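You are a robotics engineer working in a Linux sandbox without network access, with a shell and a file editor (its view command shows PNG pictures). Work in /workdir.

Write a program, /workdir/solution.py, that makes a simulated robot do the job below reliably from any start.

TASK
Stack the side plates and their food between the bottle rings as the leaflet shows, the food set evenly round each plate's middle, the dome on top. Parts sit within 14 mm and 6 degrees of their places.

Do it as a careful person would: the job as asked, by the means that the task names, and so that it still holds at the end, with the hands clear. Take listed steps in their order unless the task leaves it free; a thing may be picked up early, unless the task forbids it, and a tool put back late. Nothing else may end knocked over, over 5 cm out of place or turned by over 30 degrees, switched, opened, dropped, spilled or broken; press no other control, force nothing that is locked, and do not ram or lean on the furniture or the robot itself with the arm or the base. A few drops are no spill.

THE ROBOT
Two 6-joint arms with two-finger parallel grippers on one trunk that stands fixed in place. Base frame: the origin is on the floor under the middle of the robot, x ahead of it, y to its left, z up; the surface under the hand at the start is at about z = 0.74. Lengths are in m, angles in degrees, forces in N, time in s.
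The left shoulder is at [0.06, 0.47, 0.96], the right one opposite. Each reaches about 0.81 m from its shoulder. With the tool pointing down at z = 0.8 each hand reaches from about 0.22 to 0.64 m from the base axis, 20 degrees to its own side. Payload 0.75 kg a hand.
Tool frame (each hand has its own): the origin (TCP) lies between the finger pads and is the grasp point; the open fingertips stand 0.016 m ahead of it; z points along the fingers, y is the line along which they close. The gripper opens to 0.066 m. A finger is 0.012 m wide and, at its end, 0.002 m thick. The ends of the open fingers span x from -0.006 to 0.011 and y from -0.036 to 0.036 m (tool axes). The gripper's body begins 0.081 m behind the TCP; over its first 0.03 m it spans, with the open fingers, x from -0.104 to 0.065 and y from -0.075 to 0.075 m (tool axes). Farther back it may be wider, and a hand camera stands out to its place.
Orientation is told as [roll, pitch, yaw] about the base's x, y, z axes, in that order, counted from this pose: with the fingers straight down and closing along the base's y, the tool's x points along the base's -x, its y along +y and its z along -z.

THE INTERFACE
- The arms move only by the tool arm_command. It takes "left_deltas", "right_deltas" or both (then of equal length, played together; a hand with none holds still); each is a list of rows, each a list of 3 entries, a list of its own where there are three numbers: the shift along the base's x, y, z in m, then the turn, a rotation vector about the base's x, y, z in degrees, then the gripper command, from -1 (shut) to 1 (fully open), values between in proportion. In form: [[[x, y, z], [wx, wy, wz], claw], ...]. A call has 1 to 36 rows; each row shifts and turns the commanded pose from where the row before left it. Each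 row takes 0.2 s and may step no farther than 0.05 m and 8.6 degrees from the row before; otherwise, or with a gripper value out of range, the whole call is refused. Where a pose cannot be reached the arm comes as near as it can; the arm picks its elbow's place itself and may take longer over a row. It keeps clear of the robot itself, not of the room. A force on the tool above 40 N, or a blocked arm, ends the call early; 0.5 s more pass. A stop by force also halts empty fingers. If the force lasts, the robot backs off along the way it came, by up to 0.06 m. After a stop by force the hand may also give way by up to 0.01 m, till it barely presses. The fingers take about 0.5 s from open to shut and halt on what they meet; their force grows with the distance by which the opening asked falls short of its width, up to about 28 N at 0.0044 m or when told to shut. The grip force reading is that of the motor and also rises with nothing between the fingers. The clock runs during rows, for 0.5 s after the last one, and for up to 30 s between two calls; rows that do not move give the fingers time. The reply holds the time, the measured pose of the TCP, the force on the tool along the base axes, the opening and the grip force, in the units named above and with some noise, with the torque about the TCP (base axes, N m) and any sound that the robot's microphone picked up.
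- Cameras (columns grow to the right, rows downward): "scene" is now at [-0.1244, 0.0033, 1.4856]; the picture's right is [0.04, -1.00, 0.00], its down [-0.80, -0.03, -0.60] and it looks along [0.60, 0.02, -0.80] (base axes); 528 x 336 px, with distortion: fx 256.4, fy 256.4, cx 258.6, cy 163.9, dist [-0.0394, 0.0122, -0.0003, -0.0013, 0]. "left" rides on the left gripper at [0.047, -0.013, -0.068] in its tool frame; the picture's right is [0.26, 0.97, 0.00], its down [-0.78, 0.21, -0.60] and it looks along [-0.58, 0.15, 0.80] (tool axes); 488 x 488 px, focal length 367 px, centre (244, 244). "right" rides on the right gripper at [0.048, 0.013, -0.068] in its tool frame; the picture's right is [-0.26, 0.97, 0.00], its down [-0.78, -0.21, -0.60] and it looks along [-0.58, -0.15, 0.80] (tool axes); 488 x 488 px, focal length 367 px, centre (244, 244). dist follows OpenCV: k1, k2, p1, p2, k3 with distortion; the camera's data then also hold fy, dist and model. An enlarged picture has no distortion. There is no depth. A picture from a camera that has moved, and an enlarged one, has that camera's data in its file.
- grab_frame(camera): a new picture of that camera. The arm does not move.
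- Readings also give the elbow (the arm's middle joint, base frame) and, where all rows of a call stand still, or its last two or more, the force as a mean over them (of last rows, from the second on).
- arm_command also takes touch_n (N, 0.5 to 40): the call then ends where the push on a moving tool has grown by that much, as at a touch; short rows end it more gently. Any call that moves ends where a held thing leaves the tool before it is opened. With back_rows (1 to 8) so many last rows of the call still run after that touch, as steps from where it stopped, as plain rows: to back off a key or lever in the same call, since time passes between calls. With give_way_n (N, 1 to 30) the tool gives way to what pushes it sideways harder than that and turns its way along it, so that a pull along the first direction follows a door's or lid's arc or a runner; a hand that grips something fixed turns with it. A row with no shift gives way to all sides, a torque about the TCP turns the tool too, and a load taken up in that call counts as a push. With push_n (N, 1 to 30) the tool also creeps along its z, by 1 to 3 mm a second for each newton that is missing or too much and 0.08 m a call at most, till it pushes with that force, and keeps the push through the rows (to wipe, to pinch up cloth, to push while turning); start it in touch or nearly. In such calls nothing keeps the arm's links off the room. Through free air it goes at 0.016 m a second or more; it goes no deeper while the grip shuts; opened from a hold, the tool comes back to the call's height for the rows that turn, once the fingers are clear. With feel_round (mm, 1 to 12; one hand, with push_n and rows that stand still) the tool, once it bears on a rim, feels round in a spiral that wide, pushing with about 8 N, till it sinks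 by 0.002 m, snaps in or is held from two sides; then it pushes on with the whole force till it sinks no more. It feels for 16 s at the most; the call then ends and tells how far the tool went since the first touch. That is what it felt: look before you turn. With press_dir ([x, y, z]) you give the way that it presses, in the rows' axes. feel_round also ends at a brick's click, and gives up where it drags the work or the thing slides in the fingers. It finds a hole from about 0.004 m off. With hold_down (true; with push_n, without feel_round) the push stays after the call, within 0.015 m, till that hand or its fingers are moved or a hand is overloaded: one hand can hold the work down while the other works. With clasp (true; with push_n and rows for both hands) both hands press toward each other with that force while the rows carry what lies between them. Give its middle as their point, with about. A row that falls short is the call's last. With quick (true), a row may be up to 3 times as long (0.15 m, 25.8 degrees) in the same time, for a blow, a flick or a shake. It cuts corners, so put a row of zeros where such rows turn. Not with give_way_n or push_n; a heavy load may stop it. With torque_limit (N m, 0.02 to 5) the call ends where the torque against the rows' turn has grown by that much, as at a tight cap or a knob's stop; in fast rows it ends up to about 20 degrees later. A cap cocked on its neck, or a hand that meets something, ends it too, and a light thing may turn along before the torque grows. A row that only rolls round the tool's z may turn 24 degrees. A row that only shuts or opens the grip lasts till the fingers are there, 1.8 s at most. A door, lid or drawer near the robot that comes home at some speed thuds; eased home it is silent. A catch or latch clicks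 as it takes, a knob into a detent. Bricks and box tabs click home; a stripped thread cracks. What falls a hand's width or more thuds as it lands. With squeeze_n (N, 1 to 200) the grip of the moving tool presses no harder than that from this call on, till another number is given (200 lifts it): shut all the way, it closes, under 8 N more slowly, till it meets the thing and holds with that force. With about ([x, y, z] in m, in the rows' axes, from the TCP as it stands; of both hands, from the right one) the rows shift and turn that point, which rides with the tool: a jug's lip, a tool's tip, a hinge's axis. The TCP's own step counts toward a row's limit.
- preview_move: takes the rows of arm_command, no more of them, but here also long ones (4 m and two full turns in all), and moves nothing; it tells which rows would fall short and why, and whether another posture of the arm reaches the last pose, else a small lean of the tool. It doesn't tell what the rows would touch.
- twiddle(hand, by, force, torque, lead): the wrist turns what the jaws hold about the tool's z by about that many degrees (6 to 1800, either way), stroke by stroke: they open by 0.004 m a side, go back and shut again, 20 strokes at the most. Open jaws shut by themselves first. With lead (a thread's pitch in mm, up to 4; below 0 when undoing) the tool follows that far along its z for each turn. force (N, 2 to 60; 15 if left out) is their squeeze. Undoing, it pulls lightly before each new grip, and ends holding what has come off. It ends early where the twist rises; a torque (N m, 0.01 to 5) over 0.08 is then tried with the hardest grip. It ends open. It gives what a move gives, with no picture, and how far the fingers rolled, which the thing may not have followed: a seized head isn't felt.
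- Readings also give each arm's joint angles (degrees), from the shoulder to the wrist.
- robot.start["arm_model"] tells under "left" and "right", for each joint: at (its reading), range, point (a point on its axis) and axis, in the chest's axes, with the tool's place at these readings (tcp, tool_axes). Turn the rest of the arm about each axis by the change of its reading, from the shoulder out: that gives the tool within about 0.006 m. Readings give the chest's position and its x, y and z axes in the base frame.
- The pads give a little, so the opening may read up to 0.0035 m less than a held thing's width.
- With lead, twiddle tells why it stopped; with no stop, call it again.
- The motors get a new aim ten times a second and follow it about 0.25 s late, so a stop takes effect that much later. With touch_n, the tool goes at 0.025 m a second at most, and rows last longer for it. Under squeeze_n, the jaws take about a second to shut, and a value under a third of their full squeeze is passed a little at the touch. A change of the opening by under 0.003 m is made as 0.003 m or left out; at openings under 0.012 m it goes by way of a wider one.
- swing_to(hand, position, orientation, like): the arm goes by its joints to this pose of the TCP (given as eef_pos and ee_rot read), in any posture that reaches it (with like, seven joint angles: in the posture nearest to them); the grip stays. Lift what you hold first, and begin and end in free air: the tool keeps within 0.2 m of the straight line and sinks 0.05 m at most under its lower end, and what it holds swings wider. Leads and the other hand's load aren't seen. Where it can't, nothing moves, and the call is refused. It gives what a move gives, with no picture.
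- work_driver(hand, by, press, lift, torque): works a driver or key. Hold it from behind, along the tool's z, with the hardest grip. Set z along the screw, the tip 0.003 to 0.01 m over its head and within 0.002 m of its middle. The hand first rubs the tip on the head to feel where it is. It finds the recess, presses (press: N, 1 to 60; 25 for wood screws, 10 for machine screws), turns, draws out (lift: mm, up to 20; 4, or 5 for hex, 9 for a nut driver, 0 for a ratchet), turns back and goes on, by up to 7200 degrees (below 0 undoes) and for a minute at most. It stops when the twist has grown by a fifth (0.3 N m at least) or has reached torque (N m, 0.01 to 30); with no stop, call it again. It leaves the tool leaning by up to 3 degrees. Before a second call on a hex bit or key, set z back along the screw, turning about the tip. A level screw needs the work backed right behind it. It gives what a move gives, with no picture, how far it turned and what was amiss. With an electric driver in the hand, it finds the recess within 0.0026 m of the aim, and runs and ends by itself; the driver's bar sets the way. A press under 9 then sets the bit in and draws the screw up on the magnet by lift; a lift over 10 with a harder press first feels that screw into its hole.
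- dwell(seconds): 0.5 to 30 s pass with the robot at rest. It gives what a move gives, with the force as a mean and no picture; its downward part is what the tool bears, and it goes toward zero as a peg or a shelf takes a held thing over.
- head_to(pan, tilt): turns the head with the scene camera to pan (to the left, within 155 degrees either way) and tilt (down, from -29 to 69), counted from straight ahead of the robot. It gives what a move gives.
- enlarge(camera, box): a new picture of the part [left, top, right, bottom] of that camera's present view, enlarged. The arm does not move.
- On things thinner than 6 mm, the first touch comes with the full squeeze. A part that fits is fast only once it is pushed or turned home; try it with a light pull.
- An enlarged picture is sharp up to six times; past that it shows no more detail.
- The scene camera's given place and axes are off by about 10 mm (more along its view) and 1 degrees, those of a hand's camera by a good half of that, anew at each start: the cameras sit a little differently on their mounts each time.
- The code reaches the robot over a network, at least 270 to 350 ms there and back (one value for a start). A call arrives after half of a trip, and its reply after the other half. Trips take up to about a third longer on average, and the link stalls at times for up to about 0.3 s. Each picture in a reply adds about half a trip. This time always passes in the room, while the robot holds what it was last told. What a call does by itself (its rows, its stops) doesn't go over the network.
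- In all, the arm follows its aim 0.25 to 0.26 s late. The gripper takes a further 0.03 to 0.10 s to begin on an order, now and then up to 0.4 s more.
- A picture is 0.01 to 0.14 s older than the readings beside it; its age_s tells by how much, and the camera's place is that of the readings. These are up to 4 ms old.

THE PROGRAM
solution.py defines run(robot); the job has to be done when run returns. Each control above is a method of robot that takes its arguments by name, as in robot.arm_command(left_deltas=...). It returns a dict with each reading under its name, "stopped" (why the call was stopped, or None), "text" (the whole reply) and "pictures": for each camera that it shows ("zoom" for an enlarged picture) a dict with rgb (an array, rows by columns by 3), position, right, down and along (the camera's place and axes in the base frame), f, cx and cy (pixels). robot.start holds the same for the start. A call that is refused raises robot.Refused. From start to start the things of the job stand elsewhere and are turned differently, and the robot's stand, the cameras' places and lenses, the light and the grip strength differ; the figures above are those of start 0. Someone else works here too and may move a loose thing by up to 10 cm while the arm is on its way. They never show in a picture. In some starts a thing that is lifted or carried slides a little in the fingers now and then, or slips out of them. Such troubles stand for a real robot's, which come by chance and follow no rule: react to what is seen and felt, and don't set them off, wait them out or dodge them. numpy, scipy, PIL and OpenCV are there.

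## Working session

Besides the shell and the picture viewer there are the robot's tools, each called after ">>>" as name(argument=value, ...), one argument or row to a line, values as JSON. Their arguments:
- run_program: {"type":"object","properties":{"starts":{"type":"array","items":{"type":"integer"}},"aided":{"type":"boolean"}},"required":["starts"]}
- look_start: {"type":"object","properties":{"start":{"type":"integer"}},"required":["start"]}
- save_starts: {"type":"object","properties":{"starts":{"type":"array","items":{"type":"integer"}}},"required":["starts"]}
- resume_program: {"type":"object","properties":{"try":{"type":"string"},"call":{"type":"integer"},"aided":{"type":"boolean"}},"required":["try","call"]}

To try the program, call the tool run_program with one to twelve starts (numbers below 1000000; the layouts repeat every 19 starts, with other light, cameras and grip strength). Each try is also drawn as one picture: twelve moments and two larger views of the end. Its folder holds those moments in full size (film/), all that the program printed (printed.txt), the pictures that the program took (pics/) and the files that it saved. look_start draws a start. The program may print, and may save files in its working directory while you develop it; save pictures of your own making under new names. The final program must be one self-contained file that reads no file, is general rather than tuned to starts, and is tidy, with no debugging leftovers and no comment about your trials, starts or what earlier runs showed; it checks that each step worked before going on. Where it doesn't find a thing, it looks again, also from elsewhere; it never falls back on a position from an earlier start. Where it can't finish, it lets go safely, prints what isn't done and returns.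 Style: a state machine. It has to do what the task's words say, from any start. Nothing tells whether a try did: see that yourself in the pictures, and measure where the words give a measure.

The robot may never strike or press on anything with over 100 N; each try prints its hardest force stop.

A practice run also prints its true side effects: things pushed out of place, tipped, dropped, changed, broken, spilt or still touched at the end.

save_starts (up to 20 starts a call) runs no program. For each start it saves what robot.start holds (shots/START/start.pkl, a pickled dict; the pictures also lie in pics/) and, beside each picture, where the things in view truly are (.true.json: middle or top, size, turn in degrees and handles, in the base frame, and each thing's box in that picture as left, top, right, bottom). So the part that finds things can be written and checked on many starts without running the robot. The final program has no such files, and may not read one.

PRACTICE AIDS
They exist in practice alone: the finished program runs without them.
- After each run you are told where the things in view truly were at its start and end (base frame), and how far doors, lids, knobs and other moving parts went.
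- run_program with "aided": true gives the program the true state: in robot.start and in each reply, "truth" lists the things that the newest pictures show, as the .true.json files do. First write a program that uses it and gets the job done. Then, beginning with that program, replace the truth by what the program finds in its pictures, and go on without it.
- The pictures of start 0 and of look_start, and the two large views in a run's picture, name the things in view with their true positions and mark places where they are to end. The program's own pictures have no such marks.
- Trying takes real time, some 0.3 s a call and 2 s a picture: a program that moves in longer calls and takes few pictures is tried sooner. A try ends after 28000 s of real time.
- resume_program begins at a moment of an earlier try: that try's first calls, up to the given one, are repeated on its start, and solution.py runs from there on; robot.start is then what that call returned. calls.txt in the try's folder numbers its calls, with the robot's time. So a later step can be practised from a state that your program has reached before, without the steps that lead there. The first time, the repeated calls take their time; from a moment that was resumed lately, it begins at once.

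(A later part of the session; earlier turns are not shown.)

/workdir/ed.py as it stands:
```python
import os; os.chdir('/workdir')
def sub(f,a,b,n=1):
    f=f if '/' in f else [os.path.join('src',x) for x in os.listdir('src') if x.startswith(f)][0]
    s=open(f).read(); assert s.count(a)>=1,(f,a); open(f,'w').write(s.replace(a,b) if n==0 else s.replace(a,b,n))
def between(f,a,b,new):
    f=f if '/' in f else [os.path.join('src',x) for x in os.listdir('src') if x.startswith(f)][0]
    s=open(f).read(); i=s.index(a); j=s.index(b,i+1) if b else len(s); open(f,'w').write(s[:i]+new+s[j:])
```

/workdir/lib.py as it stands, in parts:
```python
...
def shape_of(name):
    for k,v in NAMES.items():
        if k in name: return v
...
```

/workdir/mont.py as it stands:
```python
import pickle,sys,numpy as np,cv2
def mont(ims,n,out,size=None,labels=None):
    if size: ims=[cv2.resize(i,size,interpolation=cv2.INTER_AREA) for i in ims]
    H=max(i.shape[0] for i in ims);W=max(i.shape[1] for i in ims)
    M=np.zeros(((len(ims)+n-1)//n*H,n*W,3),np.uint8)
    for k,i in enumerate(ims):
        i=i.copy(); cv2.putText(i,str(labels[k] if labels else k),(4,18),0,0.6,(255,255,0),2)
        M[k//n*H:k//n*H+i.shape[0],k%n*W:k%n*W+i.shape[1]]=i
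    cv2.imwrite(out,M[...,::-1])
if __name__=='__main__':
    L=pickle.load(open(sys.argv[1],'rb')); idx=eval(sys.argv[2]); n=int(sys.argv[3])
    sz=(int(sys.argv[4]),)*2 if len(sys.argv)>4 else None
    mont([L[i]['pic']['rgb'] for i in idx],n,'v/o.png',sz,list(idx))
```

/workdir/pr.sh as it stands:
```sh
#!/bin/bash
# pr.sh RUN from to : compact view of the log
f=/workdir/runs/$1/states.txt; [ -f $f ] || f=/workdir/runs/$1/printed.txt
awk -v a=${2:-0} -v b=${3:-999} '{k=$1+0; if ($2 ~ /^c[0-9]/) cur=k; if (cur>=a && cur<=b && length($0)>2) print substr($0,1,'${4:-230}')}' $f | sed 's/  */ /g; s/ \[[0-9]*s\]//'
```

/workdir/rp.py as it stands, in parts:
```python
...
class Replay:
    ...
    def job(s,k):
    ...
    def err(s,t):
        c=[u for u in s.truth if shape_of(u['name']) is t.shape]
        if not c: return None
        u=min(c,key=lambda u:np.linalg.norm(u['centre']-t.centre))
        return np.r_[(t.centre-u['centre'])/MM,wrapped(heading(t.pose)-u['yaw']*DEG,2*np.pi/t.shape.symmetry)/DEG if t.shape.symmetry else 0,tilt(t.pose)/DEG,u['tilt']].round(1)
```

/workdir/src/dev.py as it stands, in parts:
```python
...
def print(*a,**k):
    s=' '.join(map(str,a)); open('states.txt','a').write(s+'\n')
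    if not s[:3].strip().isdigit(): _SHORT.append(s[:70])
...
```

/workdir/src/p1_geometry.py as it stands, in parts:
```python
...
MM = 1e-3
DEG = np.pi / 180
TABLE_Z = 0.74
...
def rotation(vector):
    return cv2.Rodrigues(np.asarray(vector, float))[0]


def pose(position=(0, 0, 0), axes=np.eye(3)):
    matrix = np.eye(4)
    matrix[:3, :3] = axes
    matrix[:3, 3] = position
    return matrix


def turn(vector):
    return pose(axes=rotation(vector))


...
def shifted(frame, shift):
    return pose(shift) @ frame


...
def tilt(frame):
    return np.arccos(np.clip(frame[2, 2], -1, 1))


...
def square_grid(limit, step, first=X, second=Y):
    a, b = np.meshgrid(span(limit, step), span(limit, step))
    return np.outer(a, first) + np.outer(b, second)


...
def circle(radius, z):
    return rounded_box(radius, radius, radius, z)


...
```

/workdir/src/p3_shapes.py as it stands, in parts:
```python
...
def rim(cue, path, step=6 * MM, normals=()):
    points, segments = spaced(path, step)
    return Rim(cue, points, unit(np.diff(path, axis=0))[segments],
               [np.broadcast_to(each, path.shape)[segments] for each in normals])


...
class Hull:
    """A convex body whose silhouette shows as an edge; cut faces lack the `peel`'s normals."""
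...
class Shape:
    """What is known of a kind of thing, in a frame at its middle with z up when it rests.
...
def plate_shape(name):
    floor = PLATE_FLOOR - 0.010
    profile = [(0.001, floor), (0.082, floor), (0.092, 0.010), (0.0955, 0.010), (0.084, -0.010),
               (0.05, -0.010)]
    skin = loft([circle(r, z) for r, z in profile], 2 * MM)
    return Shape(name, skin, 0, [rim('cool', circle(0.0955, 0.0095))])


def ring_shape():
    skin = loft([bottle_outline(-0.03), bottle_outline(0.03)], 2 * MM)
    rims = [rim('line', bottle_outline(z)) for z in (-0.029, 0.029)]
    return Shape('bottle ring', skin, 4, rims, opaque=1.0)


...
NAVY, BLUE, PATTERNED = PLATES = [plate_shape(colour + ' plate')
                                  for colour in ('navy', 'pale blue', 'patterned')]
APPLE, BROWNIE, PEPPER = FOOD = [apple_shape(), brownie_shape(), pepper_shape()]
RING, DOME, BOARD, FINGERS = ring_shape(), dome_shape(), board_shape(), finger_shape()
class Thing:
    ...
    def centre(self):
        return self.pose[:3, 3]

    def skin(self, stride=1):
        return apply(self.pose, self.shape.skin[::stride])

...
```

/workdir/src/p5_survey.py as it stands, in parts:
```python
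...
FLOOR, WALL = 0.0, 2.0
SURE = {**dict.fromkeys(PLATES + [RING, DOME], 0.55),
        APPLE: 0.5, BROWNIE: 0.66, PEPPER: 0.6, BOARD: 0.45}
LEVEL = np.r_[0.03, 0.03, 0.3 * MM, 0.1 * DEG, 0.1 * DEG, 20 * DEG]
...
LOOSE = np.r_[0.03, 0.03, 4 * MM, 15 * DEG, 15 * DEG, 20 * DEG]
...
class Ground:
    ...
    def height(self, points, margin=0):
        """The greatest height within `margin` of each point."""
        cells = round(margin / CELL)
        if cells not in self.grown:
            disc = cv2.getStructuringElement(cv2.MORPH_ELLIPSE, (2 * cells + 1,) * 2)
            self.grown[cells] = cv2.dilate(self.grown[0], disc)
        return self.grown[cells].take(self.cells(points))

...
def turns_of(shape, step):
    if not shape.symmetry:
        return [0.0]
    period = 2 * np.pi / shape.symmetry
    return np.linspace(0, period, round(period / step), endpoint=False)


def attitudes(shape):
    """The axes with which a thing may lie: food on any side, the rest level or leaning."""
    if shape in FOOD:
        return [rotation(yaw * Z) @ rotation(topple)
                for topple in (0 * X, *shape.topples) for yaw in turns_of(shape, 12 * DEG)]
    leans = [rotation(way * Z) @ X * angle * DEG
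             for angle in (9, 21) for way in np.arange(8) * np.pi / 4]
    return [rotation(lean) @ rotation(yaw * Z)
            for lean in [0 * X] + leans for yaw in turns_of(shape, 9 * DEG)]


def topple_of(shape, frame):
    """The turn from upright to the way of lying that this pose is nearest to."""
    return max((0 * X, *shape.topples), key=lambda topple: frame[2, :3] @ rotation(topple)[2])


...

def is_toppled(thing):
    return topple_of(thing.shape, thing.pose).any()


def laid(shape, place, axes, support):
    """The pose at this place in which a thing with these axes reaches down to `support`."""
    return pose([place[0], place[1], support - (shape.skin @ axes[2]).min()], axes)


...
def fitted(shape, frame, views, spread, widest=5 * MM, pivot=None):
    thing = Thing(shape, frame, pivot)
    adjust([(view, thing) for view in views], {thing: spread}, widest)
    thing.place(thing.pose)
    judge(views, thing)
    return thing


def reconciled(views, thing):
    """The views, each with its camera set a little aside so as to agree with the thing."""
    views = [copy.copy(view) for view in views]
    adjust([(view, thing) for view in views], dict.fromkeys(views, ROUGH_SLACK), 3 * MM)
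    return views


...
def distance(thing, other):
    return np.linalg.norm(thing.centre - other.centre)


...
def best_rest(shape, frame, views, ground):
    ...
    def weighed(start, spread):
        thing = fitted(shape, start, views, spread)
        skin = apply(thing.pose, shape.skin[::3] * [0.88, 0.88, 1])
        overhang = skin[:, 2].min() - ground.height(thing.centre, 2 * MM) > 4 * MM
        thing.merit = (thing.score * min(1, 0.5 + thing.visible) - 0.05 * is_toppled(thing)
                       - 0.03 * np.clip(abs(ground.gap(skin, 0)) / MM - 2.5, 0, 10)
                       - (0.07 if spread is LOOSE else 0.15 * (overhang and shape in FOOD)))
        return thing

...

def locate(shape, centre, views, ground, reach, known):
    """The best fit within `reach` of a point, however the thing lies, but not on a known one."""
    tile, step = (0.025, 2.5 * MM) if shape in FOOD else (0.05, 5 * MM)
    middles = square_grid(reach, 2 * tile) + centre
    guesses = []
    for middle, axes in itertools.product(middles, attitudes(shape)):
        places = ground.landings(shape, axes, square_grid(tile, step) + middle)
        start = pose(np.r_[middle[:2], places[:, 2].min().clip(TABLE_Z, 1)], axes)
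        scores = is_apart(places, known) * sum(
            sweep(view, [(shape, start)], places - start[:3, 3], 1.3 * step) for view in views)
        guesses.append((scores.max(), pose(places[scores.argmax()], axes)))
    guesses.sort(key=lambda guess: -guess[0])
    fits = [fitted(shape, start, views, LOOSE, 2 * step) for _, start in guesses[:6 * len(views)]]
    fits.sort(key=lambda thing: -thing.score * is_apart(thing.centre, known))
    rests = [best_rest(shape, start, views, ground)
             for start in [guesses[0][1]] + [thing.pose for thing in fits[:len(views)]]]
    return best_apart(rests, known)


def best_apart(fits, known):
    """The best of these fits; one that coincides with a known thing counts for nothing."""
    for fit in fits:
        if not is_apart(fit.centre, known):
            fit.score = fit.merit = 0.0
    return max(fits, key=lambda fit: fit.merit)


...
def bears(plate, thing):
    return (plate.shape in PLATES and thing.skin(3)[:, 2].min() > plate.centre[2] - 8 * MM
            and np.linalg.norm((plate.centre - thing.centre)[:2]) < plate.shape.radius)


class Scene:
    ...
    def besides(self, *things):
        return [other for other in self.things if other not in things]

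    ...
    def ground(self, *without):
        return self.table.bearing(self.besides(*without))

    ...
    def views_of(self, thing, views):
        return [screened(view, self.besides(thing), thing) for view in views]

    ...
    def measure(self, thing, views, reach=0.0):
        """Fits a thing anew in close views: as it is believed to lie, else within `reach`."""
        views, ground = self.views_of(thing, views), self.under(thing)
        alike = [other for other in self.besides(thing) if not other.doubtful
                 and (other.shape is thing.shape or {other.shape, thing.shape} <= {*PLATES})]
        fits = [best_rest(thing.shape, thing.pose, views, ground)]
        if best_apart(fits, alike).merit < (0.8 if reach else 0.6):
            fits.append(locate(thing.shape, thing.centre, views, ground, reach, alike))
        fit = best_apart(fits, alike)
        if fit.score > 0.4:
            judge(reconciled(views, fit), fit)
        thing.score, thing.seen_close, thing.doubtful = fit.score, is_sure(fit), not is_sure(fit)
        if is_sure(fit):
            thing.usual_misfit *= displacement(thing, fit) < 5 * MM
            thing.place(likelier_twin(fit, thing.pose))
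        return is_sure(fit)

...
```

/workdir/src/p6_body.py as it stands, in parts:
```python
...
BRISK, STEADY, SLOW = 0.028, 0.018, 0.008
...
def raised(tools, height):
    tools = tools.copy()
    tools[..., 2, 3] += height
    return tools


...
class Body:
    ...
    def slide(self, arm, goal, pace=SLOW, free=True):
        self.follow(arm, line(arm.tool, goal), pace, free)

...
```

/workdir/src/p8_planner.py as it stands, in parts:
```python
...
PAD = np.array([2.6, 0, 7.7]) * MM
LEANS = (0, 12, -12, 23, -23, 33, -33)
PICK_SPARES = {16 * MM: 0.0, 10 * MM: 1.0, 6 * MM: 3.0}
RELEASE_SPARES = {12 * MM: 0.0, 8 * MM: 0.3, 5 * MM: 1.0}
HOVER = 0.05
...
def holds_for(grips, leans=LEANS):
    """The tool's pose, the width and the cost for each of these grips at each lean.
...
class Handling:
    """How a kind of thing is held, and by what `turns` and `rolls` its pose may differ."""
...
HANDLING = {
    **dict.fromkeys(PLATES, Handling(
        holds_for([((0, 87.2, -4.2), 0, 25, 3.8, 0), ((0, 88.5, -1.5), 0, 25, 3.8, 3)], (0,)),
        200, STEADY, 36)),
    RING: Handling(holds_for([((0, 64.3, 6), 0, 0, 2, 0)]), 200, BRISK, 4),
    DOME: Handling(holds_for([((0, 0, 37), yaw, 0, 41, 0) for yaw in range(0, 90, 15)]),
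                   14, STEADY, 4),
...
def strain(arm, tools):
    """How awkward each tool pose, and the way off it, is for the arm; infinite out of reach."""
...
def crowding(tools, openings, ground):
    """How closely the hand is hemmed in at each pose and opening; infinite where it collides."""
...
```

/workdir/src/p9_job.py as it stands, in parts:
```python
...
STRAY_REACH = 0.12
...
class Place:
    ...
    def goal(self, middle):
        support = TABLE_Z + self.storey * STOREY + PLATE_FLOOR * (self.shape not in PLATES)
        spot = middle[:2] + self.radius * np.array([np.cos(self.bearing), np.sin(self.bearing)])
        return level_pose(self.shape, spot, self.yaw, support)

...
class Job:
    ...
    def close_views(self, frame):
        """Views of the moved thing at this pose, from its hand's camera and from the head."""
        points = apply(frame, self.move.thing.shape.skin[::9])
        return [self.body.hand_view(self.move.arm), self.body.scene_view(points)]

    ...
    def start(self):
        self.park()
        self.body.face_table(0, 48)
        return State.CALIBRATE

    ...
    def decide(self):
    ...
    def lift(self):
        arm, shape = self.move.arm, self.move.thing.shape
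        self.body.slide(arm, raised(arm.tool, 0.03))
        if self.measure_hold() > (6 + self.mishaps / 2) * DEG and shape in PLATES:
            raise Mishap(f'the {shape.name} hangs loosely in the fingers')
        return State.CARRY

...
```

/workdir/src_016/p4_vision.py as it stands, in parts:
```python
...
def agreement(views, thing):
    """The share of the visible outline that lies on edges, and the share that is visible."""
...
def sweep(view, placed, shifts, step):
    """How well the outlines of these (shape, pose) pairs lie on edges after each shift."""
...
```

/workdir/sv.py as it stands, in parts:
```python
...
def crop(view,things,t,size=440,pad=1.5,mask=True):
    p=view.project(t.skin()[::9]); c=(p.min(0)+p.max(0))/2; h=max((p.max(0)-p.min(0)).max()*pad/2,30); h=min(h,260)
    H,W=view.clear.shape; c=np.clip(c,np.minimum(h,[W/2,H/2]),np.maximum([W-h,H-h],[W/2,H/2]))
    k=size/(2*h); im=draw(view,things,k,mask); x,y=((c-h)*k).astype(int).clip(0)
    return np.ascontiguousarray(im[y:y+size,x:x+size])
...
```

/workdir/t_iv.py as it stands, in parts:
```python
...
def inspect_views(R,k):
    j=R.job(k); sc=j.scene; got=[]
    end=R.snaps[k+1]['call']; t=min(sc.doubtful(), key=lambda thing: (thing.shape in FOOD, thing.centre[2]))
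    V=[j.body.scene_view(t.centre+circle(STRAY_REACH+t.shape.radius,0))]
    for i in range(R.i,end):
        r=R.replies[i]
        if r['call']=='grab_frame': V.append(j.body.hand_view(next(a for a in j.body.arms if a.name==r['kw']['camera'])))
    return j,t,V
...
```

```bash
cd /workdir && cat t_iv.py lib.py | head -120; ./pr.sh 020_start77 126 145 170; ./pr.sh 020_start83 176 192 170; ./pr.sh 020_start81 188 200 170
```

```text
"t_iv.py RUN:k,.. : replay INSPECT states and draw the views with the best fit"
from sv import *
def inspect_views(R,k):
    j=R.job(k); sc=j.scene; got=[]
    end=R.snaps[k+1]['call']; t=min(sc.doubtful(), key=lambda thing: (thing.shape in FOOD, thing.centre[2]))
    V=[j.body.scene_view(t.centre+circle(STRAY_REACH+t.shape.radius,0))]
    for i in range(R.i,end):
        r=R.replies[i]
        if r['call']=='grab_frame': V.append(j.body.hand_view(next(a for a in j.body.arms if a.name==r['kw']['camera'])))
    return j,t,V
if __name__=='__main__':
  ims=[];lab=[]
  for a in sys.argv[1:]:
    d,ks=a.split(':'); R=Replay(d)
    for k in map(int,ks.split(',')):
        j,t,V=inspect_views(R,k); sc=j.scene; V=sc.views_of(t,V); g=sc.under(t)
        f=max([best_rest(t.shape,t.pose,V,g),locate(t.shape,t.centre,V,g,STRAY_REACH,[o for o in sc.of(t.shape) if o is not t])],key=lambda f:f.merit)
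        print(k,R.err(f),f.centre,round(f.score,2),[np.round(agreement([v],f),2) for v in V])
        for v in V[:4]: ims.append(crop(v,[f],f,pad=2)); lab.append(str(k))
  mont(ims,4,'v/o.png',None,lab)
"dev loader: the program's parts as one namespace, plus drawing and log helpers"
import glob,pickle,json,os,sys,time
for _f in sorted(glob.glob('/workdir/src/p*.py')): exec(compile(open(_f).read(),_f,'exec'))
from mont import mont
np.set_printoptions(precision=4,suppress=True,linewidth=190)
NAMES={'navy':NAVY,'pale blue':BLUE,'patterned':PATTERNED,'ring':RING,'dome':DOME,'apple':APPLE,'brownie':BROWNIE,'pepper':PEPPER,'board':BOARD}
def shape_of(name):
    for k,v in NAMES.items():
        if k in name: return v
def true_things(truth):
    return [Thing(shape_of(t['name']),pose(t['centre'],rotation(Z*t['yaw']*DEG))) for t in truth if shape_of(t['name'])]
def full_truth(s):
    T={}
    for c in('scene','left','right'):
        for t in json.load(open(f'/workdir/shots/{s%19}/pics/000_{c}.true.json'))['things']: T[(t['name'],tuple(t['centre']))]=t
    return list(T.values())
def joints_of(arm,read):
    R=Rotation.from_euler('xyz',read[arm.name+'_ee_rot'],degrees=True).as_matrix()@DOWN
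    return arm.solve(pose(read[arm.name+'_eef_pos'],R))
def hand_view(arm,l):
    arm.joints=joints_of(arm,l['read']); arm.opening=l['read'][arm.name+'_width']
    v=View(l['pic'],arm,arm.joints)
    for b in arm.blocks()[4:8]: v.cover(v.clear,b,0,12)
    return v
def draw(view,things,k=1,mask=True):
    im=view.rgb.copy()
    if mask: im[view.clear==0]=im[view.clear==0]*.6+[50,0,50]
    im=cv2.resize(im.clip(0,255).astype(np.uint8),None,fx=k,fy=k,interpolation=cv2.INTER_CUBIC)
    for t in things:
        if view.depth(t.centre)<.02: continue
        for cue,P,N in outline(view,t.shape,t.pose):
            for u,n in zip((view.project(P)+.5)*k-.5,N):
                if np.abs(u).max()<5000: cv2.line(im,tuple((u*16).astype(int)),tuple(((u+n*2)*16).astype(int)),(0,255,0),max(1,int(k*.6)),cv2.LINE_AA,4)
    return im
def map_pic(g,paths=()):
    im=cv2.cvtColor(((g.grown[0]-.70)*700).clip(0,255).astype(np.uint8),cv2.COLOR_GRAY2RGB)
    for P in paths:
        for p in P: cv2.circle(im,tuple(((p[:2]-MAP_CORNER)/CELL).astype(int)[::-1].tolist()),1,(255,0,0),-1)
    return np.ascontiguousarray(im[:450,100:1000][::-1,::-1])
126 c614 survey n=14 bott(4 -0 -0 y0 t0/0)
127 c619 decide right bottle ring cost 1.4 w2/18 to [ 45.2 -61.5 84.2] tilt 0>0
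128 c619 approach bott(4 -2 1 y-0 t0/0) open 65.9 s0.92
129 c627 grip bott(4 -2 1 y-0 t0/0) open 1.9 F[-5. -8. 2.]
130 c633 lift bott(4 -2 0 y-0 t1/1) open 1.9 F[-2. -0. -6.]
131 c636 carry bott(-146 622 -29 y-34 t1/69) open 0.0 F[-3. -1. -4.]
carry: INJECTED drop at [ 44. -56. 95.]
132 c641 recover bott(-13 -11 47 y-23 t1/69) open 14.1
133 c643 survey n=14 ?bott(-13 -11 47 y-23 t1/69)
134 c649 decide
135 c649 inspect bott(-13 -11 47 y-23 t1/69) -> bott(61 120 -37 y38 t2/69) s0.57
136 c659 survey n=14 bott(61 120 -37 y38 t2/69)
137 c663 decide right bottle ring cost 0.3 w2/18 to [ 45.2 -61.5 84.2] tilt 2>0
138 c663 approach bott(74 126 -46 y-2 t0/69) open 65.9 s0.60
approach: there is no sure grasp on the bottle ring
139 c675 recover bott(74 126 -46 y-2 t0/69) open 65.9
140 c677 survey n=14 ?bott(74 126 -46 y-2 t0/69)
141 c683 decide
142 c683 inspect bott(74 126 -46 y-2 t0/69) -> bott(74 126 -46 y-2 t0/69) s0.52 REMOVED
143 c691 survey n=13
144 c695 decide
145 c695 search n=13
176 c832 lift patt(6 14 -6 y0 t3/1) open 4.3 F[ 10. 4. -10.]
177 c835 carry patt(58 193 -49 y0 t3/51) open 0.0 F[ 5. 0. -3.]
carry: INJECTED drop at [ 54. -47. 96.]
178 c839 recover patt(-39 5 73 y0 t2/51) open 16.0
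179 c841 survey n=14 ?patt(-39 5 73 y0 t2/51) ?bott(23 9 1 y-3 t0/0) pepp(2 5 -0 y0 t0/5) pepp(1 5 -0 y1 t0/5)
180 c847 decide
181 c847 inspect bott(23 9 1 y-3 t0/0) -> bott(7 6 1 y1 t0/0) s0.92
182 c858 survey n=14 ?patt(-39 5 73 y0 t2/51) pepp(2 5 -0 y0 t0/5) pepp(1 5 -0 y1 t0/5)
183 c862 decide
184 c862 inspect patt(-39 5 73 y0 t2/51) -> patt(-39 5 73 y0 t2/51) s0.23 REMOVED
185 c871 survey n=13 pepp(2 5 -0 y0 t0/5) pepp(1 5 -0 y1 t0/5)
186 c875 decide
187 c875 search n=13 pepp(2 5 -0 y0 t0/5) pepp(1 5 -0 y1 t0/5)
188 c907 survey n=13 pepp(2 5 -0 y0 t0/5) pepp(1 5 -0 y1 t0/5)
189 c911 decide
190 c911 search n=13 pepp(2 5 -0 y0 t0/5) pepp(1 5 -0 y1 t0/5)
191 c941 survey n=13 pepp(2 5 -0 y0 t0/5) pepp(1 5 -0 y1 t0/5)
192 c945 decide
188 c878 decide right brownie cost 0.9 w45/61 to [42.5 -4.3 75.3] tilt 0>0
189 c878 approach brow(6 -0 0 y0 t0/0) open 66.1 s0.92
190 c886 grip brow(6 -0 0 y0 t0/0) open 39.1 F[-1. -1. 4.]
191 c890 lift brow(6 -1 -0 y-0 t1/0) open 38.8 F[-0. -2. -7.]
192 c893 carry brow(-15 -111 89 y2 t1/145) open 0.0 F[ 6. 0. -4.]
carry: INJECTED drop at [ 47. -32. 92.]
193 c899 recover brow(26 27 1 y-17 t70/145) open 57.0
194 c901 survey n=14 ?brow(26 27 1 y-17 t70/145)
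195 c907 decide
196 c907 inspect brow(26 27 1 y-17 t70/145) -> brow(26 27 1 y-17 t70/145) s0.60 REMOVED
197 c916 survey n=14 ?brow(48 11 8 y19 t31/145)
198 c920 decide
199 c920 inspect brow(48 11 8 y19 t31/145) -> brow(48 11 8 y19 t31/145) s0.53 REMOVED
200 c928 survey n=13
```

```bash
cd /workdir && time python3 t_br.py 020_start77:135 020_start83:184 020_start81:196
```

```text
020_start77:135 69 [ 1.5 -5.   0.6 39.4 68.9 69. ] 0.83 [array([0.9, 0.9]), array([0.8 , 0.82]), array([0.91, 1.  ]), array([0.64, 0.77])] gap -0.0774 -0.0774
020_start83:184 51 [ 4.9  6.6  1.1  0.  48.5 51. ] 0.41 [array([0.45, 0.74]), array([0.57, 0.8 ]), array([0.11, 1.  ]), array([0.53, 1.  ])] gap -0.0112 -0.0112
020_start81:196 145 [  4.9  -0.   -1.    0.5 144.6 145. ] 0.64 [array([0.52, 1.  ]), array([0.72, 0.79]), array([0.65, 1.  ]), array([0., 0.])] gap -0.071 -0.003
real	0m5.942s
user	0m5.252s
sys	0m0.324s
```

View /workdir/v/o.png

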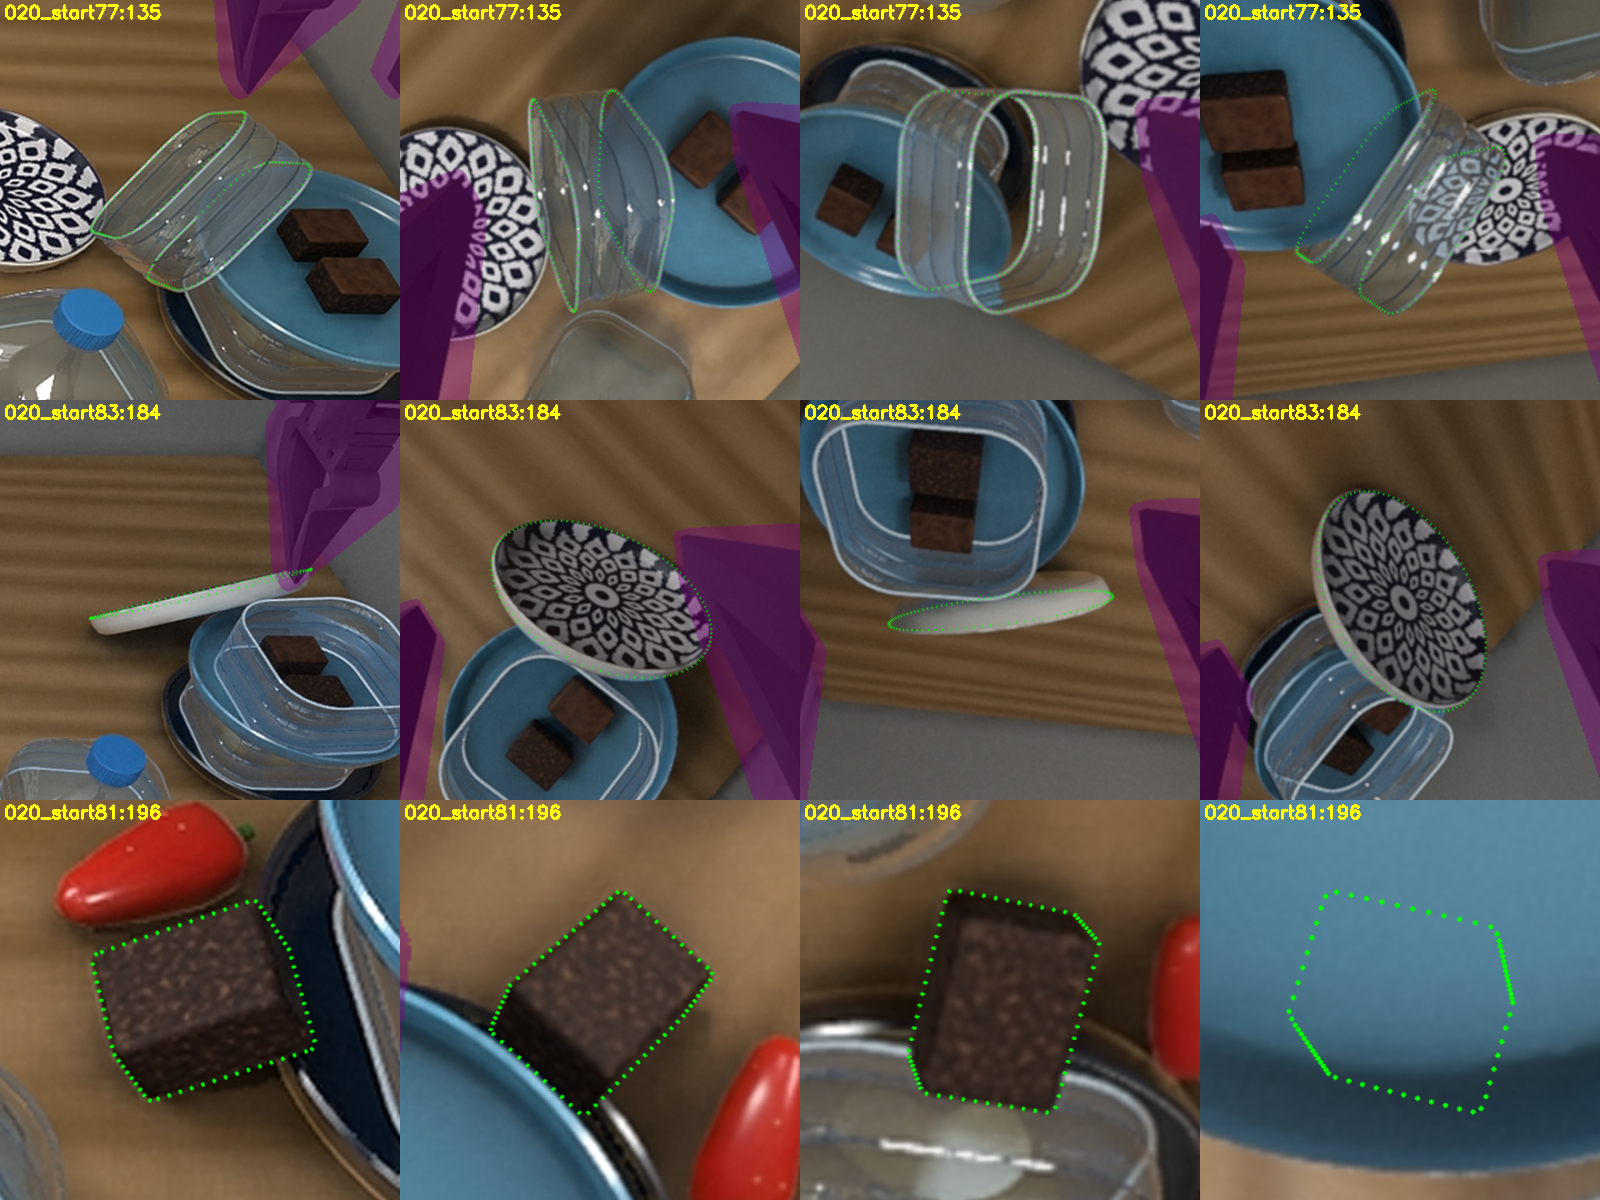

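```bash
cd /workdir && grep -h "inspect" runs/0{14,15,16,17,18,19,20}*/states.txt | grep REMOVED | awk '{print $4, $(NF-2)}' | sed 's/(.* / /' | sort | awk '{a[$1]=a[$1]" "$2} END{for(k in a) print k,a[k]}'; echo kept; grep -h "inspect" runs/0{14,15,16,17,18,19,20}*/states.txt | grep -v REMOVED | awk '{print $4, $(NF-1)}' | sed 's/(.* / /' | sort | awk '{a[$1]=a[$1]" "$2} END{for(k in a) print k,a[k]}'; time python3 t_iv.py 020_start81:196,199
```

```text
brow  s0.20 s0.31 s0.36 s0.53 s0.55 s0.60 s0.60 s0.64 s0.65
bott  s0.52 s0.52
pepp  s0.31
patt  s0.23
kept
brow  s0.73 s0.76 s0.83 s0.87
bott  s0.57 s0.90 s0.92 s0.92 s0.93 s0.93 s0.93 s0.93 s0.93 s0.94 s0.94 s0.94 s0.94 s0.95 s0.95 s0.95 s0.95
appl  s0.82 s0.83 s0.84 s0.86
pepp  s0.78 s0.84 s0.86 s0.87 s0.89 s0.89
patt  s0.72 s0.75 s0.79 s0.79 s0.83 s0.86 s0.90 s0.92
pale  s0.83 s0.85 s0.91 s0.91 s0.91 s0.91 s0.92 s0.92 s0.93 s0.94 s0.94 s0.94 s0.95 s0.97 s0.97 s0.97 s0.97 s0.97 s0.97
navy  s0.64 s0.64 s0.65 s0.70 s0.70 s0.70 s0.71 s0.79 s0.81 s0.87 s0.88 s0.89 s0.91
dome  s0.86 s0.86 s0.87
196 [  5.    0.3  -0.4   1.9  14.8 145. ] [ 0.447  -0.3377  0.7636] 0.58 [array([0.45, 0.97]), array([0.65, 0.78]), array([0.61, 1.  ]), array([0., 0.])]
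199 [  4.8   1.6   1.7  -1.5  54.8 145. ] [ 0.4468 -0.3364  0.7657] 0.51 [array([0.38, 1.  ]), array([0.62, 0.79]), array([0.65, 1.  ]), array([0.37, 1.  ])]grep: runs/014*/states.txt: No such file or directory
grep: runs/015*/states.txt: No such file or directory
grep: runs/016*/states.txt: No such file or directory
grep: runs/017*/states.txt: No such file or directory
grep: runs/019*/states.txt: No such file or directory
grep: runs/014*/states.txt: No such file or directory
grep: runs/015*/states.txt: No such file or directory
grep: runs/016*/states.txt: No such file or directory
grep: runs/017*/states.txt: No such file or directory
grep: runs/019*/states.txt: No such file or directory

real	0m13.295s
user	0m13.306s
sys	0m0.187s
```

```bash
cd /workdir && ls runs; grep -H "inspect" runs/*/states.txt | grep -E "REMOVED" | cut -c6-170
```

```text
002_start1
003_start0
004_start0
005_start0
006_start0
006_start11
006_start4
007_start0
007_start11
007_start20
007_start21
007_start22
007_start24
007_start25
007_start26
007_start27
007_start28
007_start29
007_start4
008_start0
008_start11
009_start0
009_start11
010_start0
010_start11
011_start0
011_start4
012_start0
012_start1
012_start11
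012_start2
012_start4
012_start9
013_start4
014_start0
014_start10
014_start11
014_start3
014_start5
014_start7
015_start12
015_start13
015_start4
015_start6
015_start8
015_start9
016_start38
016_start42
016_start44
016_start45
016_start46
016_start49
017_start45
017_start46
017_start49
017_start50
017_start51
017_start52
017_start53
017_start54
018_start64
018_start65
018_start68
018_start69
018_start70
018_start71
018_start72
018_start73
018_start74
018_start75
019_start4
020_start76
020_start77
020_start78
020_start79
020_start80
020_start81
020_start82
020_start83
020_start84
020_start85
020_start77/states.txt:142 c683 inspect  bott(74 126 -46 y-2 t0/69) -> bott(74 126 -46 y-2 t0/69) s0.52 REMOVED [15s]
020_start77/states.txt:157 c823 inspect  bott(4 9 50 y-15 t11/69) -> bott(4 9 50 y-15 t11/69) s0.52 REMOVED [14s]
020_start81/states.txt:196 c907 inspect  brow(26 27 1 y-17 t70/145) -> brow(26 27 1 y-17 t70/145) s0.60 REMOVED [6s]
020_start81/states.txt:199 c920 inspect  brow(48 11 8 y19 t31/145) -> brow(48 11 8 y19 t31/145) s0.53 REMOVED [6s]
020_start81/states.txt:205 c967 inspect  brow(35 10 12 y85 t69/145) -> brow(35 10 12 y85 t69/145) s0.65 REMOVED [4s]
020_start81/states.txt:211 c1015 inspect  brow(40 9 8 y88 t67/145) -> brow(40 9 8 y88 t67/145) s0.55 REMOVED [6s]
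020_start81/states.txt:217 c1050 inspect  brow(-6 7 35 y21 t127/0) -> brow(-6 7 35 y21 t127/0) s0.36 REMOVED [7s]
020_start81/states.txt:220 c1064 inspect  brow(37 10 12 y53 t63/145) -> brow(37 10 12 y53 t63/145) s0.60 REMOVED [7s]
020_start81/states.txt:226 c1110 inspect  brow(36 10 12 y52 t63/145) -> brow(36 10 12 y52 t63/145) s0.64 REMOVED [6s]
020_start82/states.txt:131 c626 inspect  pepp(-65 198 18 y131 t69/39) -> pepp(-65 198 18 y131 t69/39) s0.31 REMOVED [5s]
020_start83/states.txt:184 c862 inspect  patt(-39 5 73 y0 t2/51) -> patt(-39 5 73 y0 t2/51) s0.23 REMOVED [3s]
020_start85/states.txt:110 c555 inspect  brow(131 19 16 y-89 t9/90) -> brow(131 19 16 y-89 t9/90) s0.20 REMOVED [7s]
020_start85/states.txt:116 c589 inspect  brow(-53 287 36 y36 t90/90) -> brow(-53 287 36 y36 t90/90) s0.31 REMOVED [6s]
```

```bash
cd /workdir && cat > t_ph.py <<'E'
from t_iv import *
from scipy.spatial.transform import Rotation as Ro
R=Replay('020_start83'); j,t,V=inspect_views(R,184); sc=j.scene; V=sc.views_of(t,V)
u=[u for u in R.truth if shape_of(u['name']) is t.shape][0]
off=np.median([R.err(o)[:3] for o in sc.besides(t) if R.err(o) is not None and distance(o,t)<.2],0)*MM; c=np.array(u['centre'])+off
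ims=[];lab=[]
for foot in [(0.084,-.010),(0.080,-.010),(0.086,-.006),(0.088,-.004)]:
    t.shape.rims=[]; t.shape.hull=Hull('cool',np.vstack([circle(.0955,.0095),circle(*foot)]))
    A=[rotation(rotation(w*Z)@X*51*DEG) for w in np.arange(72)*5*DEG]
    S=[sum(sweep(v,[(t.shape,pose(c,ax))],square_grid(.004,.002),.004) for v in V).max() for ax in A]
    f=max([fitted(t.shape,pose(c,A[i]),V,LOOSE,8*MM) for i in np.argsort(S)[-5:]],key=lambda f:f.score)
    print(foot,R.err(f),round(f.score,2),[np.round(agreement([v],f),2) for v in V], agreement(reconciled(V,f),f))
    if len(ims)<8:
        for v in V[:4]: ims.append(crop(v,[f],f,pad=1.3)); lab.append(str(foot))
mont(ims,4,'v/o.png',(450,450),lab)
E
python3 t_ph.py
```

```text
(0.084, -0.01) [ 5.8  7.2  2.7  0.  49.9 51. ] 0.56 [array([0.57, 0.85]), array([0.58, 0.8 ]), array([0.58, 0.76]), array([0.5, 1. ])] (np.float64(0.5795521636724961), 1.0)
(0.08, -0.01) [ 6.1  7.2  2.2  0.  50.  51. ] 0.54 [array([0.57, 0.84]), array([0.55, 0.8 ]), array([0.58, 0.76]), array([0.48, 1.  ])] (np.float64(0.5625061525888837), 1.0)
(0.086, -0.006) [ 5.4  7.1  2.8  0.  49.6 51. ] 0.57 [array([0.55, 0.81]), array([0.57, 0.8 ]), array([0.64, 0.79]), array([0.51, 1.  ])] (np.float64(0.5911160570690565), 1.0)
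(0.088, -0.004) [ 5.7  7.2  2.5  0.  49.8 51. ] 0.57 [array([0.52, 0.79]), array([0.58, 0.8 ]), array([0.66, 0.8 ]), array([0.51, 1.  ])] (np.float64(0.5858907322595445), 1.0)
```

View /workdir/v/o.png

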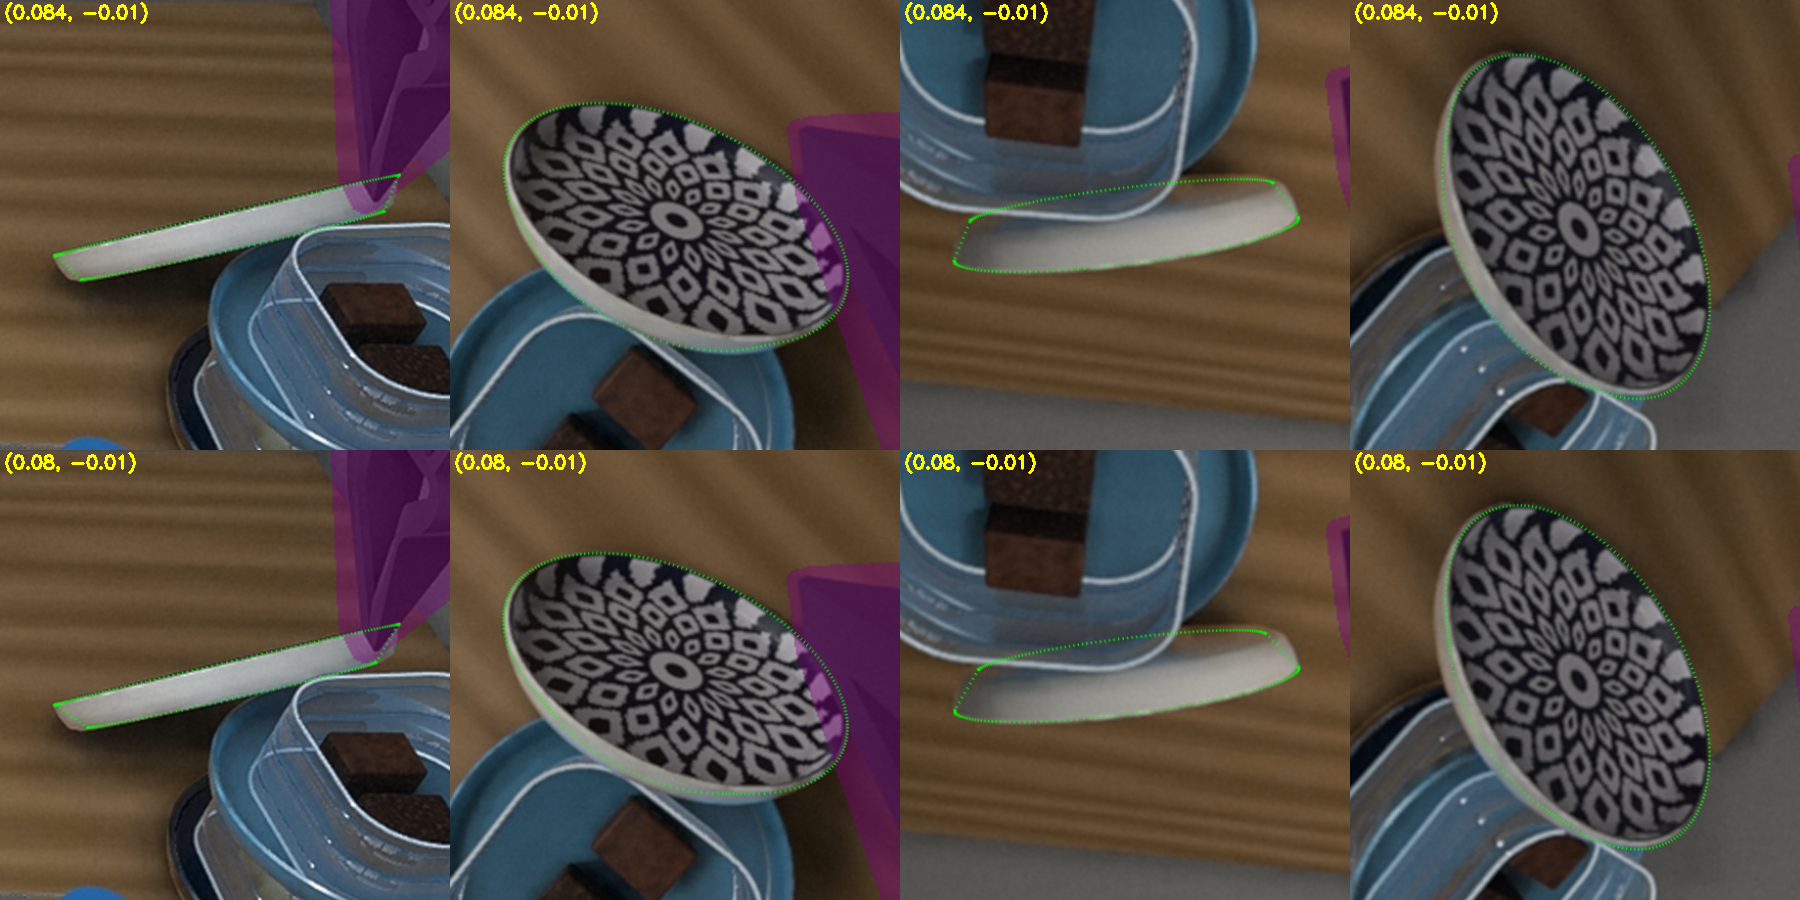

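```bash
cd /workdir && cat > t_ph2.py <<'E'
from lib import *
from rp import *
RIMS={p:p.rims for p in PLATES}
H=Hull('cool',np.vstack([circle(.0955,.0095),circle(.0895,-.002),circle(.084,-.010)]))
def model(h):
    for p in PLATES: p.rims,p.hull=([],H) if h else (RIMS[p],None)
rows={}
for d in sorted(glob.glob('runs/018*'))[:10]:
    R=Replay(d)
    for k,n in enumerate(R.snaps):
        if n['state'] not in('check','approach') or not isinstance(n['move']['thing'],int) or 'plate' not in n['things'][n['move']['thing']][0]: continue
        out=[]
        for h in (0,1):
            model(h); j=R.job(k); t=j.move.thing
            V=j.close_views(t.pose); j.scene.measure(t,V); out.append((t.score,t.centre.copy(),tilt(t.pose),R.err(t)))
        rows.setdefault((t.shape.name,n['state']),[]).append(np.r_[out[0][0],out[1][0],(out[1][1]-out[0][1])/MM,out[0][2]/DEG,out[1][2]/DEG])
for k,v in rows.items():
    v=np.array(v); print(k,len(v),'score',v[:,0].mean().round(2),v[:,0].min().round(2),'->',v[:,1].mean().round(2),v[:,1].min().round(2),'shift mean',v[:,2:5].mean(0).round(1),'max',np.abs(v[:,2:5]).max(0).round(1),'tilt',v[:,5:].max(0).round(1))
E
time python3 t_ph2.py
```

```text
('navy plate', 'approach') 10 score 0.9 0.86 -> 0.89 0.86 shift mean [0.5 0.5 0. ] max [1.  0.9 0.3] tilt [0.1 0.1]
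('navy plate', 'check') 9 score 0.87 0.84 -> 0.83 0.73 shift mean [ 0.7 -0.7 -0. ] max [1.5 0.9 0.8] tilt [1.2 1.8]
('pale blue plate', 'approach') 17 score 0.94 0.92 -> 0.95 0.92 shift mean [0.5 0.  0.1] max [1.8 0.8 0.4] tilt [0.2 0.3]
('pale blue plate', 'check') 16 score 0.9 0.82 -> 0.92 0.86 shift mean [ 0.5 -0.2  0. ] max [1.3 0.7 0.3] tilt [0.2 0.2]
('patterned plate', 'approach') 14 score 0.77 0.64 -> 0.72 0.5 shift mean [-6.  -0.3 -0.1] max [93.9  4.2  0.3] tilt [0.1 0.2]
('patterned plate', 'check') 11 score 0.72 0.6 -> 0.62 0.51 shift mean [ 0.  -0.1 -0.1] max [3.3 2.6 0.6] tilt [0.2 0.4]
real	0m38.397s
user	0m36.741s
sys	0m1.104s
```

```bash
cd /workdir && cp -r src src_020 && cat > /tmp/e.py <<'E'
import sys; sys.path.insert(0,'/workdir')
from ed import *
sub('p3',"[rim('cool', circle(0.0955, 0.0095))])","[rim('cool', circle(0.0955, 0.0095), normals=[Z])])")
sub('p3',"return Shape('bottle ring', skin, 4, rims, opaque=1.0)","return Shape('bottle ring', skin, 4, rims, twin=turn(np.pi * X), opaque=1.0)")
sub('p5',"""SURE = {**dict.fromkeys(PLATES + [RING, DOME], 0.55),
        APPLE: 0.5, BROWNIE: 0.66, PEPPER: 0.6, BOARD: 0.45}""","""SURE = {NAVY: 0.5, BLUE: 0.55, PATTERNED: 0.5, RING: 0.65, DOME: 0.58, BOARD: 0.45,
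        APPLE: 0.5, BROWNIE: 0.58, PEPPER: 0.6}""")
between('p5',"def attitudes(shape):","def topple_of",'''def attitudes(shape, steep):
    """The axes with which a thing may lie: food on any side, the rest level or leaning."""
    if shape in FOOD:
        return [rotation(yaw * Z) @ rotation(topple)
                for topple in (0 * X, *shape.topples) for yaw in turns_of(shape, 12 * DEG)]
    ways = {34: 24, 46: 24, 58: 24, 70: 24, 84: 24} if steep else {0: 1, 9: 8, 21: 8}
    leans = [angle * DEG * rotation(way * 2 * np.pi / count * Z) @ X
             for angle, count in ways.items() for way in range(count)]
    return [rotation(lean) @ rotation(yaw * Z)
            for lean in leans for yaw in turns_of(shape, (15 if steep else 9) * DEG)]


''')
sub('p5','''def is_toppled(thing):
    return topple_of(thing.shape, thing.pose).any()
''','''def is_toppled(thing):
    return topple_of(thing.shape, thing.pose).any()


def is_propped(thing):
    """Whether a large thing leans so steeply that its foot may reach in under its prop."""
    return thing.shape not in FOOD and tilt(thing.pose) > 25 * DEG
''')
sub('p5','''        overhang = skin[:, 2].min() - ground.height(thing.centre, 2 * MM) > 4 * MM
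        thing.merit = (thing.score * min(1, 0.5 + thing.visible) - 0.05 * is_toppled(thing)
                       - 0.03 * np.clip(abs(ground.gap(skin, 0)) / MM - 2.5, 0, 10)
''','''        lowest, gap = skin[:, 2].min(), ground.gap(skin, 0)
        overhang = lowest - ground.height(thing.centre, 2 * MM) > 4 * MM
        if is_propped(thing):
            gap = np.clip(0, gap - 0.1 * thing.shape.radius, lowest - TABLE_Z)
        thing.merit = (thing.score * min(1, 0.5 + thing.visible) - 0.05 * is_toppled(thing)
                       - 0.03 * np.clip(abs(gap) / MM - 2.5, 0, 10)
''')
sub('p5','''def locate(shape, centre, views, ground, reach, known):
    """The best fit within `reach` of a point, however the thing lies, but not on a known one."""
    tile, step = (0.025, 2.5 * MM) if shape in FOOD else (0.05, 5 * MM)
''','''def locate(shape, centre, views, ground, reach, known, steep=False):
    """The best fit within `reach` of a point, however the thing lies, but not on a known one."""
    tile, step = (0.025, 2.5 * MM) if shape in FOOD else (0.05, (8 if steep else 5) * MM)
''')
sub('p5',"attitudes(shape)):","attitudes(shape, steep)):")
sub('p5','''        fit = best_apart(fits, alike)
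        if fit.score > 0.4:''','''        if best_apart(fits, alike).merit < 0.65 and reach and thing.shape not in FOOD:
            fits.append(locate(thing.shape, thing.centre, views, self.table, reach, alike, True))
        fit = best_apart(fits, alike)
        if fit.score > 0.4:''')
sub('p8',"    RING: Handling(holds_for([((0, 64.3, 6), 0, 0, 2, 0)]), 200, BRISK, 4),","    RING: Handling(holds_for([((0, 64.3, 6), 0, 0, 2, 0)], WIDE_LEANS), 200, BRISK, 4),")
sub('p8',"    DOME: Handling(holds_for([((0, 0, 37), yaw, 0, 41, 0) for yaw in range(0, 90, 15)]),","    DOME: Handling(holds_for([((0, 0, 37), yaw, 0, 41, 0) for yaw in range(0, 90, 15)], WIDE_LEANS),")
sub('p8',"LEANS = (0, 12, -12, 23, -23, 33, -33)\n","LEANS = (0, 12, -12, 23, -23, 33, -33)\nWIDE_LEANS = LEANS + (46, -46)\n")
sub('p9','''        arm, shape = self.move.arm, self.move.thing.shape
        self.body.slide(arm, raised(arm.tool, 0.03))
''','''        arm, shape = self.move.arm, self.move.thing.shape
        off_prop = self.move.start[:3, 2] * [0.04, 0.04, 0] * is_propped(self.move.thing)
        self.body.slide(arm, shifted(arm.tool, 0.03 * Z + off_prop))
''')
E
python3 /tmp/e.py && cat > t_st.py <<'E'
"t_st.py RUN:k : replay INSPECT measure and the next decision"
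from t_iv import *
ims=[];lab=[]
for a in sys.argv[1:]:
    d,k=a.split(':'); k=int(k); R=Replay(d); j,t,V=inspect_views(R,k); t0=time.time()
    ok=j.scene.measure(t,V,STRAY_REACH); print(a,ok,round(t.score,2),R.err(t),'%.0fs'%(time.time()-t0))
    for v in V[:4]: ims.append(crop(v,[t],t,pad=1.8)); lab.append(a)
    for o in j.scene.things: o.doubtful=False
    if ok:
        t0=time.time(); st=j.decide(); m=j.move
        print(st,'%.0fs'%(time.time()-t0),m and (m.arm.name,m.thing.shape.name,round(m.cost,1),(m.goal[:3,3]).round(3),'tool tilt pick/release',round(180-tilt(m.start@m.hold)/DEG),round(180-tilt(m.goal@m.hold)/DEG)))
mont(ims,4,'v/o.png',(400,400),lab)
E
python3 t_st.py 020_start77:135 020_start83:184 020_start81:196 020_start77:157
```

```text
020_start77:135 True 0.85 [ 1.5 -5.   0.6 -0.3 68.9 69. ] 41s
State.APPROACH 0s ('right', 'bottle ring', np.float64(5.4), array([ 0.452, -0.615,  0.842]), 'tool tilt pick/release', 53, 23)
020_start83:184 True 0.56 [ 4.8  6.4  0.6  0.  48.4 51. ] 6s
State.FINISH 1s None
020_start81:196 True 0.6 [  5.    0.3  -0.4   1.9  14.8 145. ] 6s
State.APPROACH 1s ('right', 'pepper', np.float64(17.0), array([ 0.521, -0.219,  0.751]), 'tool tilt pick/release', 37, 23)
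020_start77:157 True 0.89 [ 1.2 -4.6  1.  -0.1 69.1 69. ] 46s
State.APPROACH 0s ('right', 'bottle ring', np.float64(5.5), array([ 0.452, -0.615,  0.842]), 'tool tilt pick/release', 53, 23)
```

```bash
cd /workdir && cat > t_st2.py <<'E'
from t_iv import *
R=Replay('020_start83'); j,t,V=inspect_views(R,184); j.scene.measure(t,V,STRAY_REACH); g=j.scene.ground(t)
print(t.pose, j.site)
H=HANDLING[t.shape]; fr=t.pose@H.alike; T=(fr[:,None]@H.tools).reshape(-1,4,4)
for a in j.body.arms:
    s=strain(a,T); ok=np.isfinite(s); print(a.name,ok.sum())
    for sp in (16,10,6):
        if ok.any():
            c=crowding(T[ok],np.full(ok.sum(),(3.8+sp)*MM),g); print(sp,np.sort(c+s[ok])[:5])
    if ok.any():
      for T1,s1,c1 in zip(T[ok],s[ok],c): print(T1[:3,3],T1[:3,2],s1.round(1),c1)
print([ (o.shape.name,o.centre,bears(t,o)) for o in j.scene.things if distance(o,t)<.2])
E
python3 t_st2.py
```

```text
[[ 0.6938 -0.1368  0.707   0.6338]
 [-0.0587  0.9678  0.2449 -0.5436]
 [-0.7177 -0.2115  0.6634  0.8136]
 [ 0.      0.      0.      1.    ]] [ 0.5286 -0.5933]
left 0
right 0
[('pale blue plate', array([ 0.5285, -0.5927,  0.8164]), np.False_), ('navy plate', array([ 0.5286, -0.5933,  0.7497]), np.False_), ('patterned plate', array([ 0.6338, -0.5436,  0.8136]), np.False_), ('bottle ring', array([ 0.5291, -0.5923,  0.7761]), np.False_), ('bottle ring', array([ 0.5142, -0.5941,  0.8432]), np.False_), ('apple piece', array([ 0.5288, -0.5649,  0.7599]), np.False_), ('apple piece', array([ 0.5572, -0.6091,  0.7599]), np.False_), ('apple piece', array([ 0.5035, -0.6088,  0.7594]), np.False_), ('brownie', array([ 0.5531, -0.5914,  0.8257]), np.True_), ('brownie', array([ 0.5046, -0.5909,  0.8252]), np.False_)]
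```

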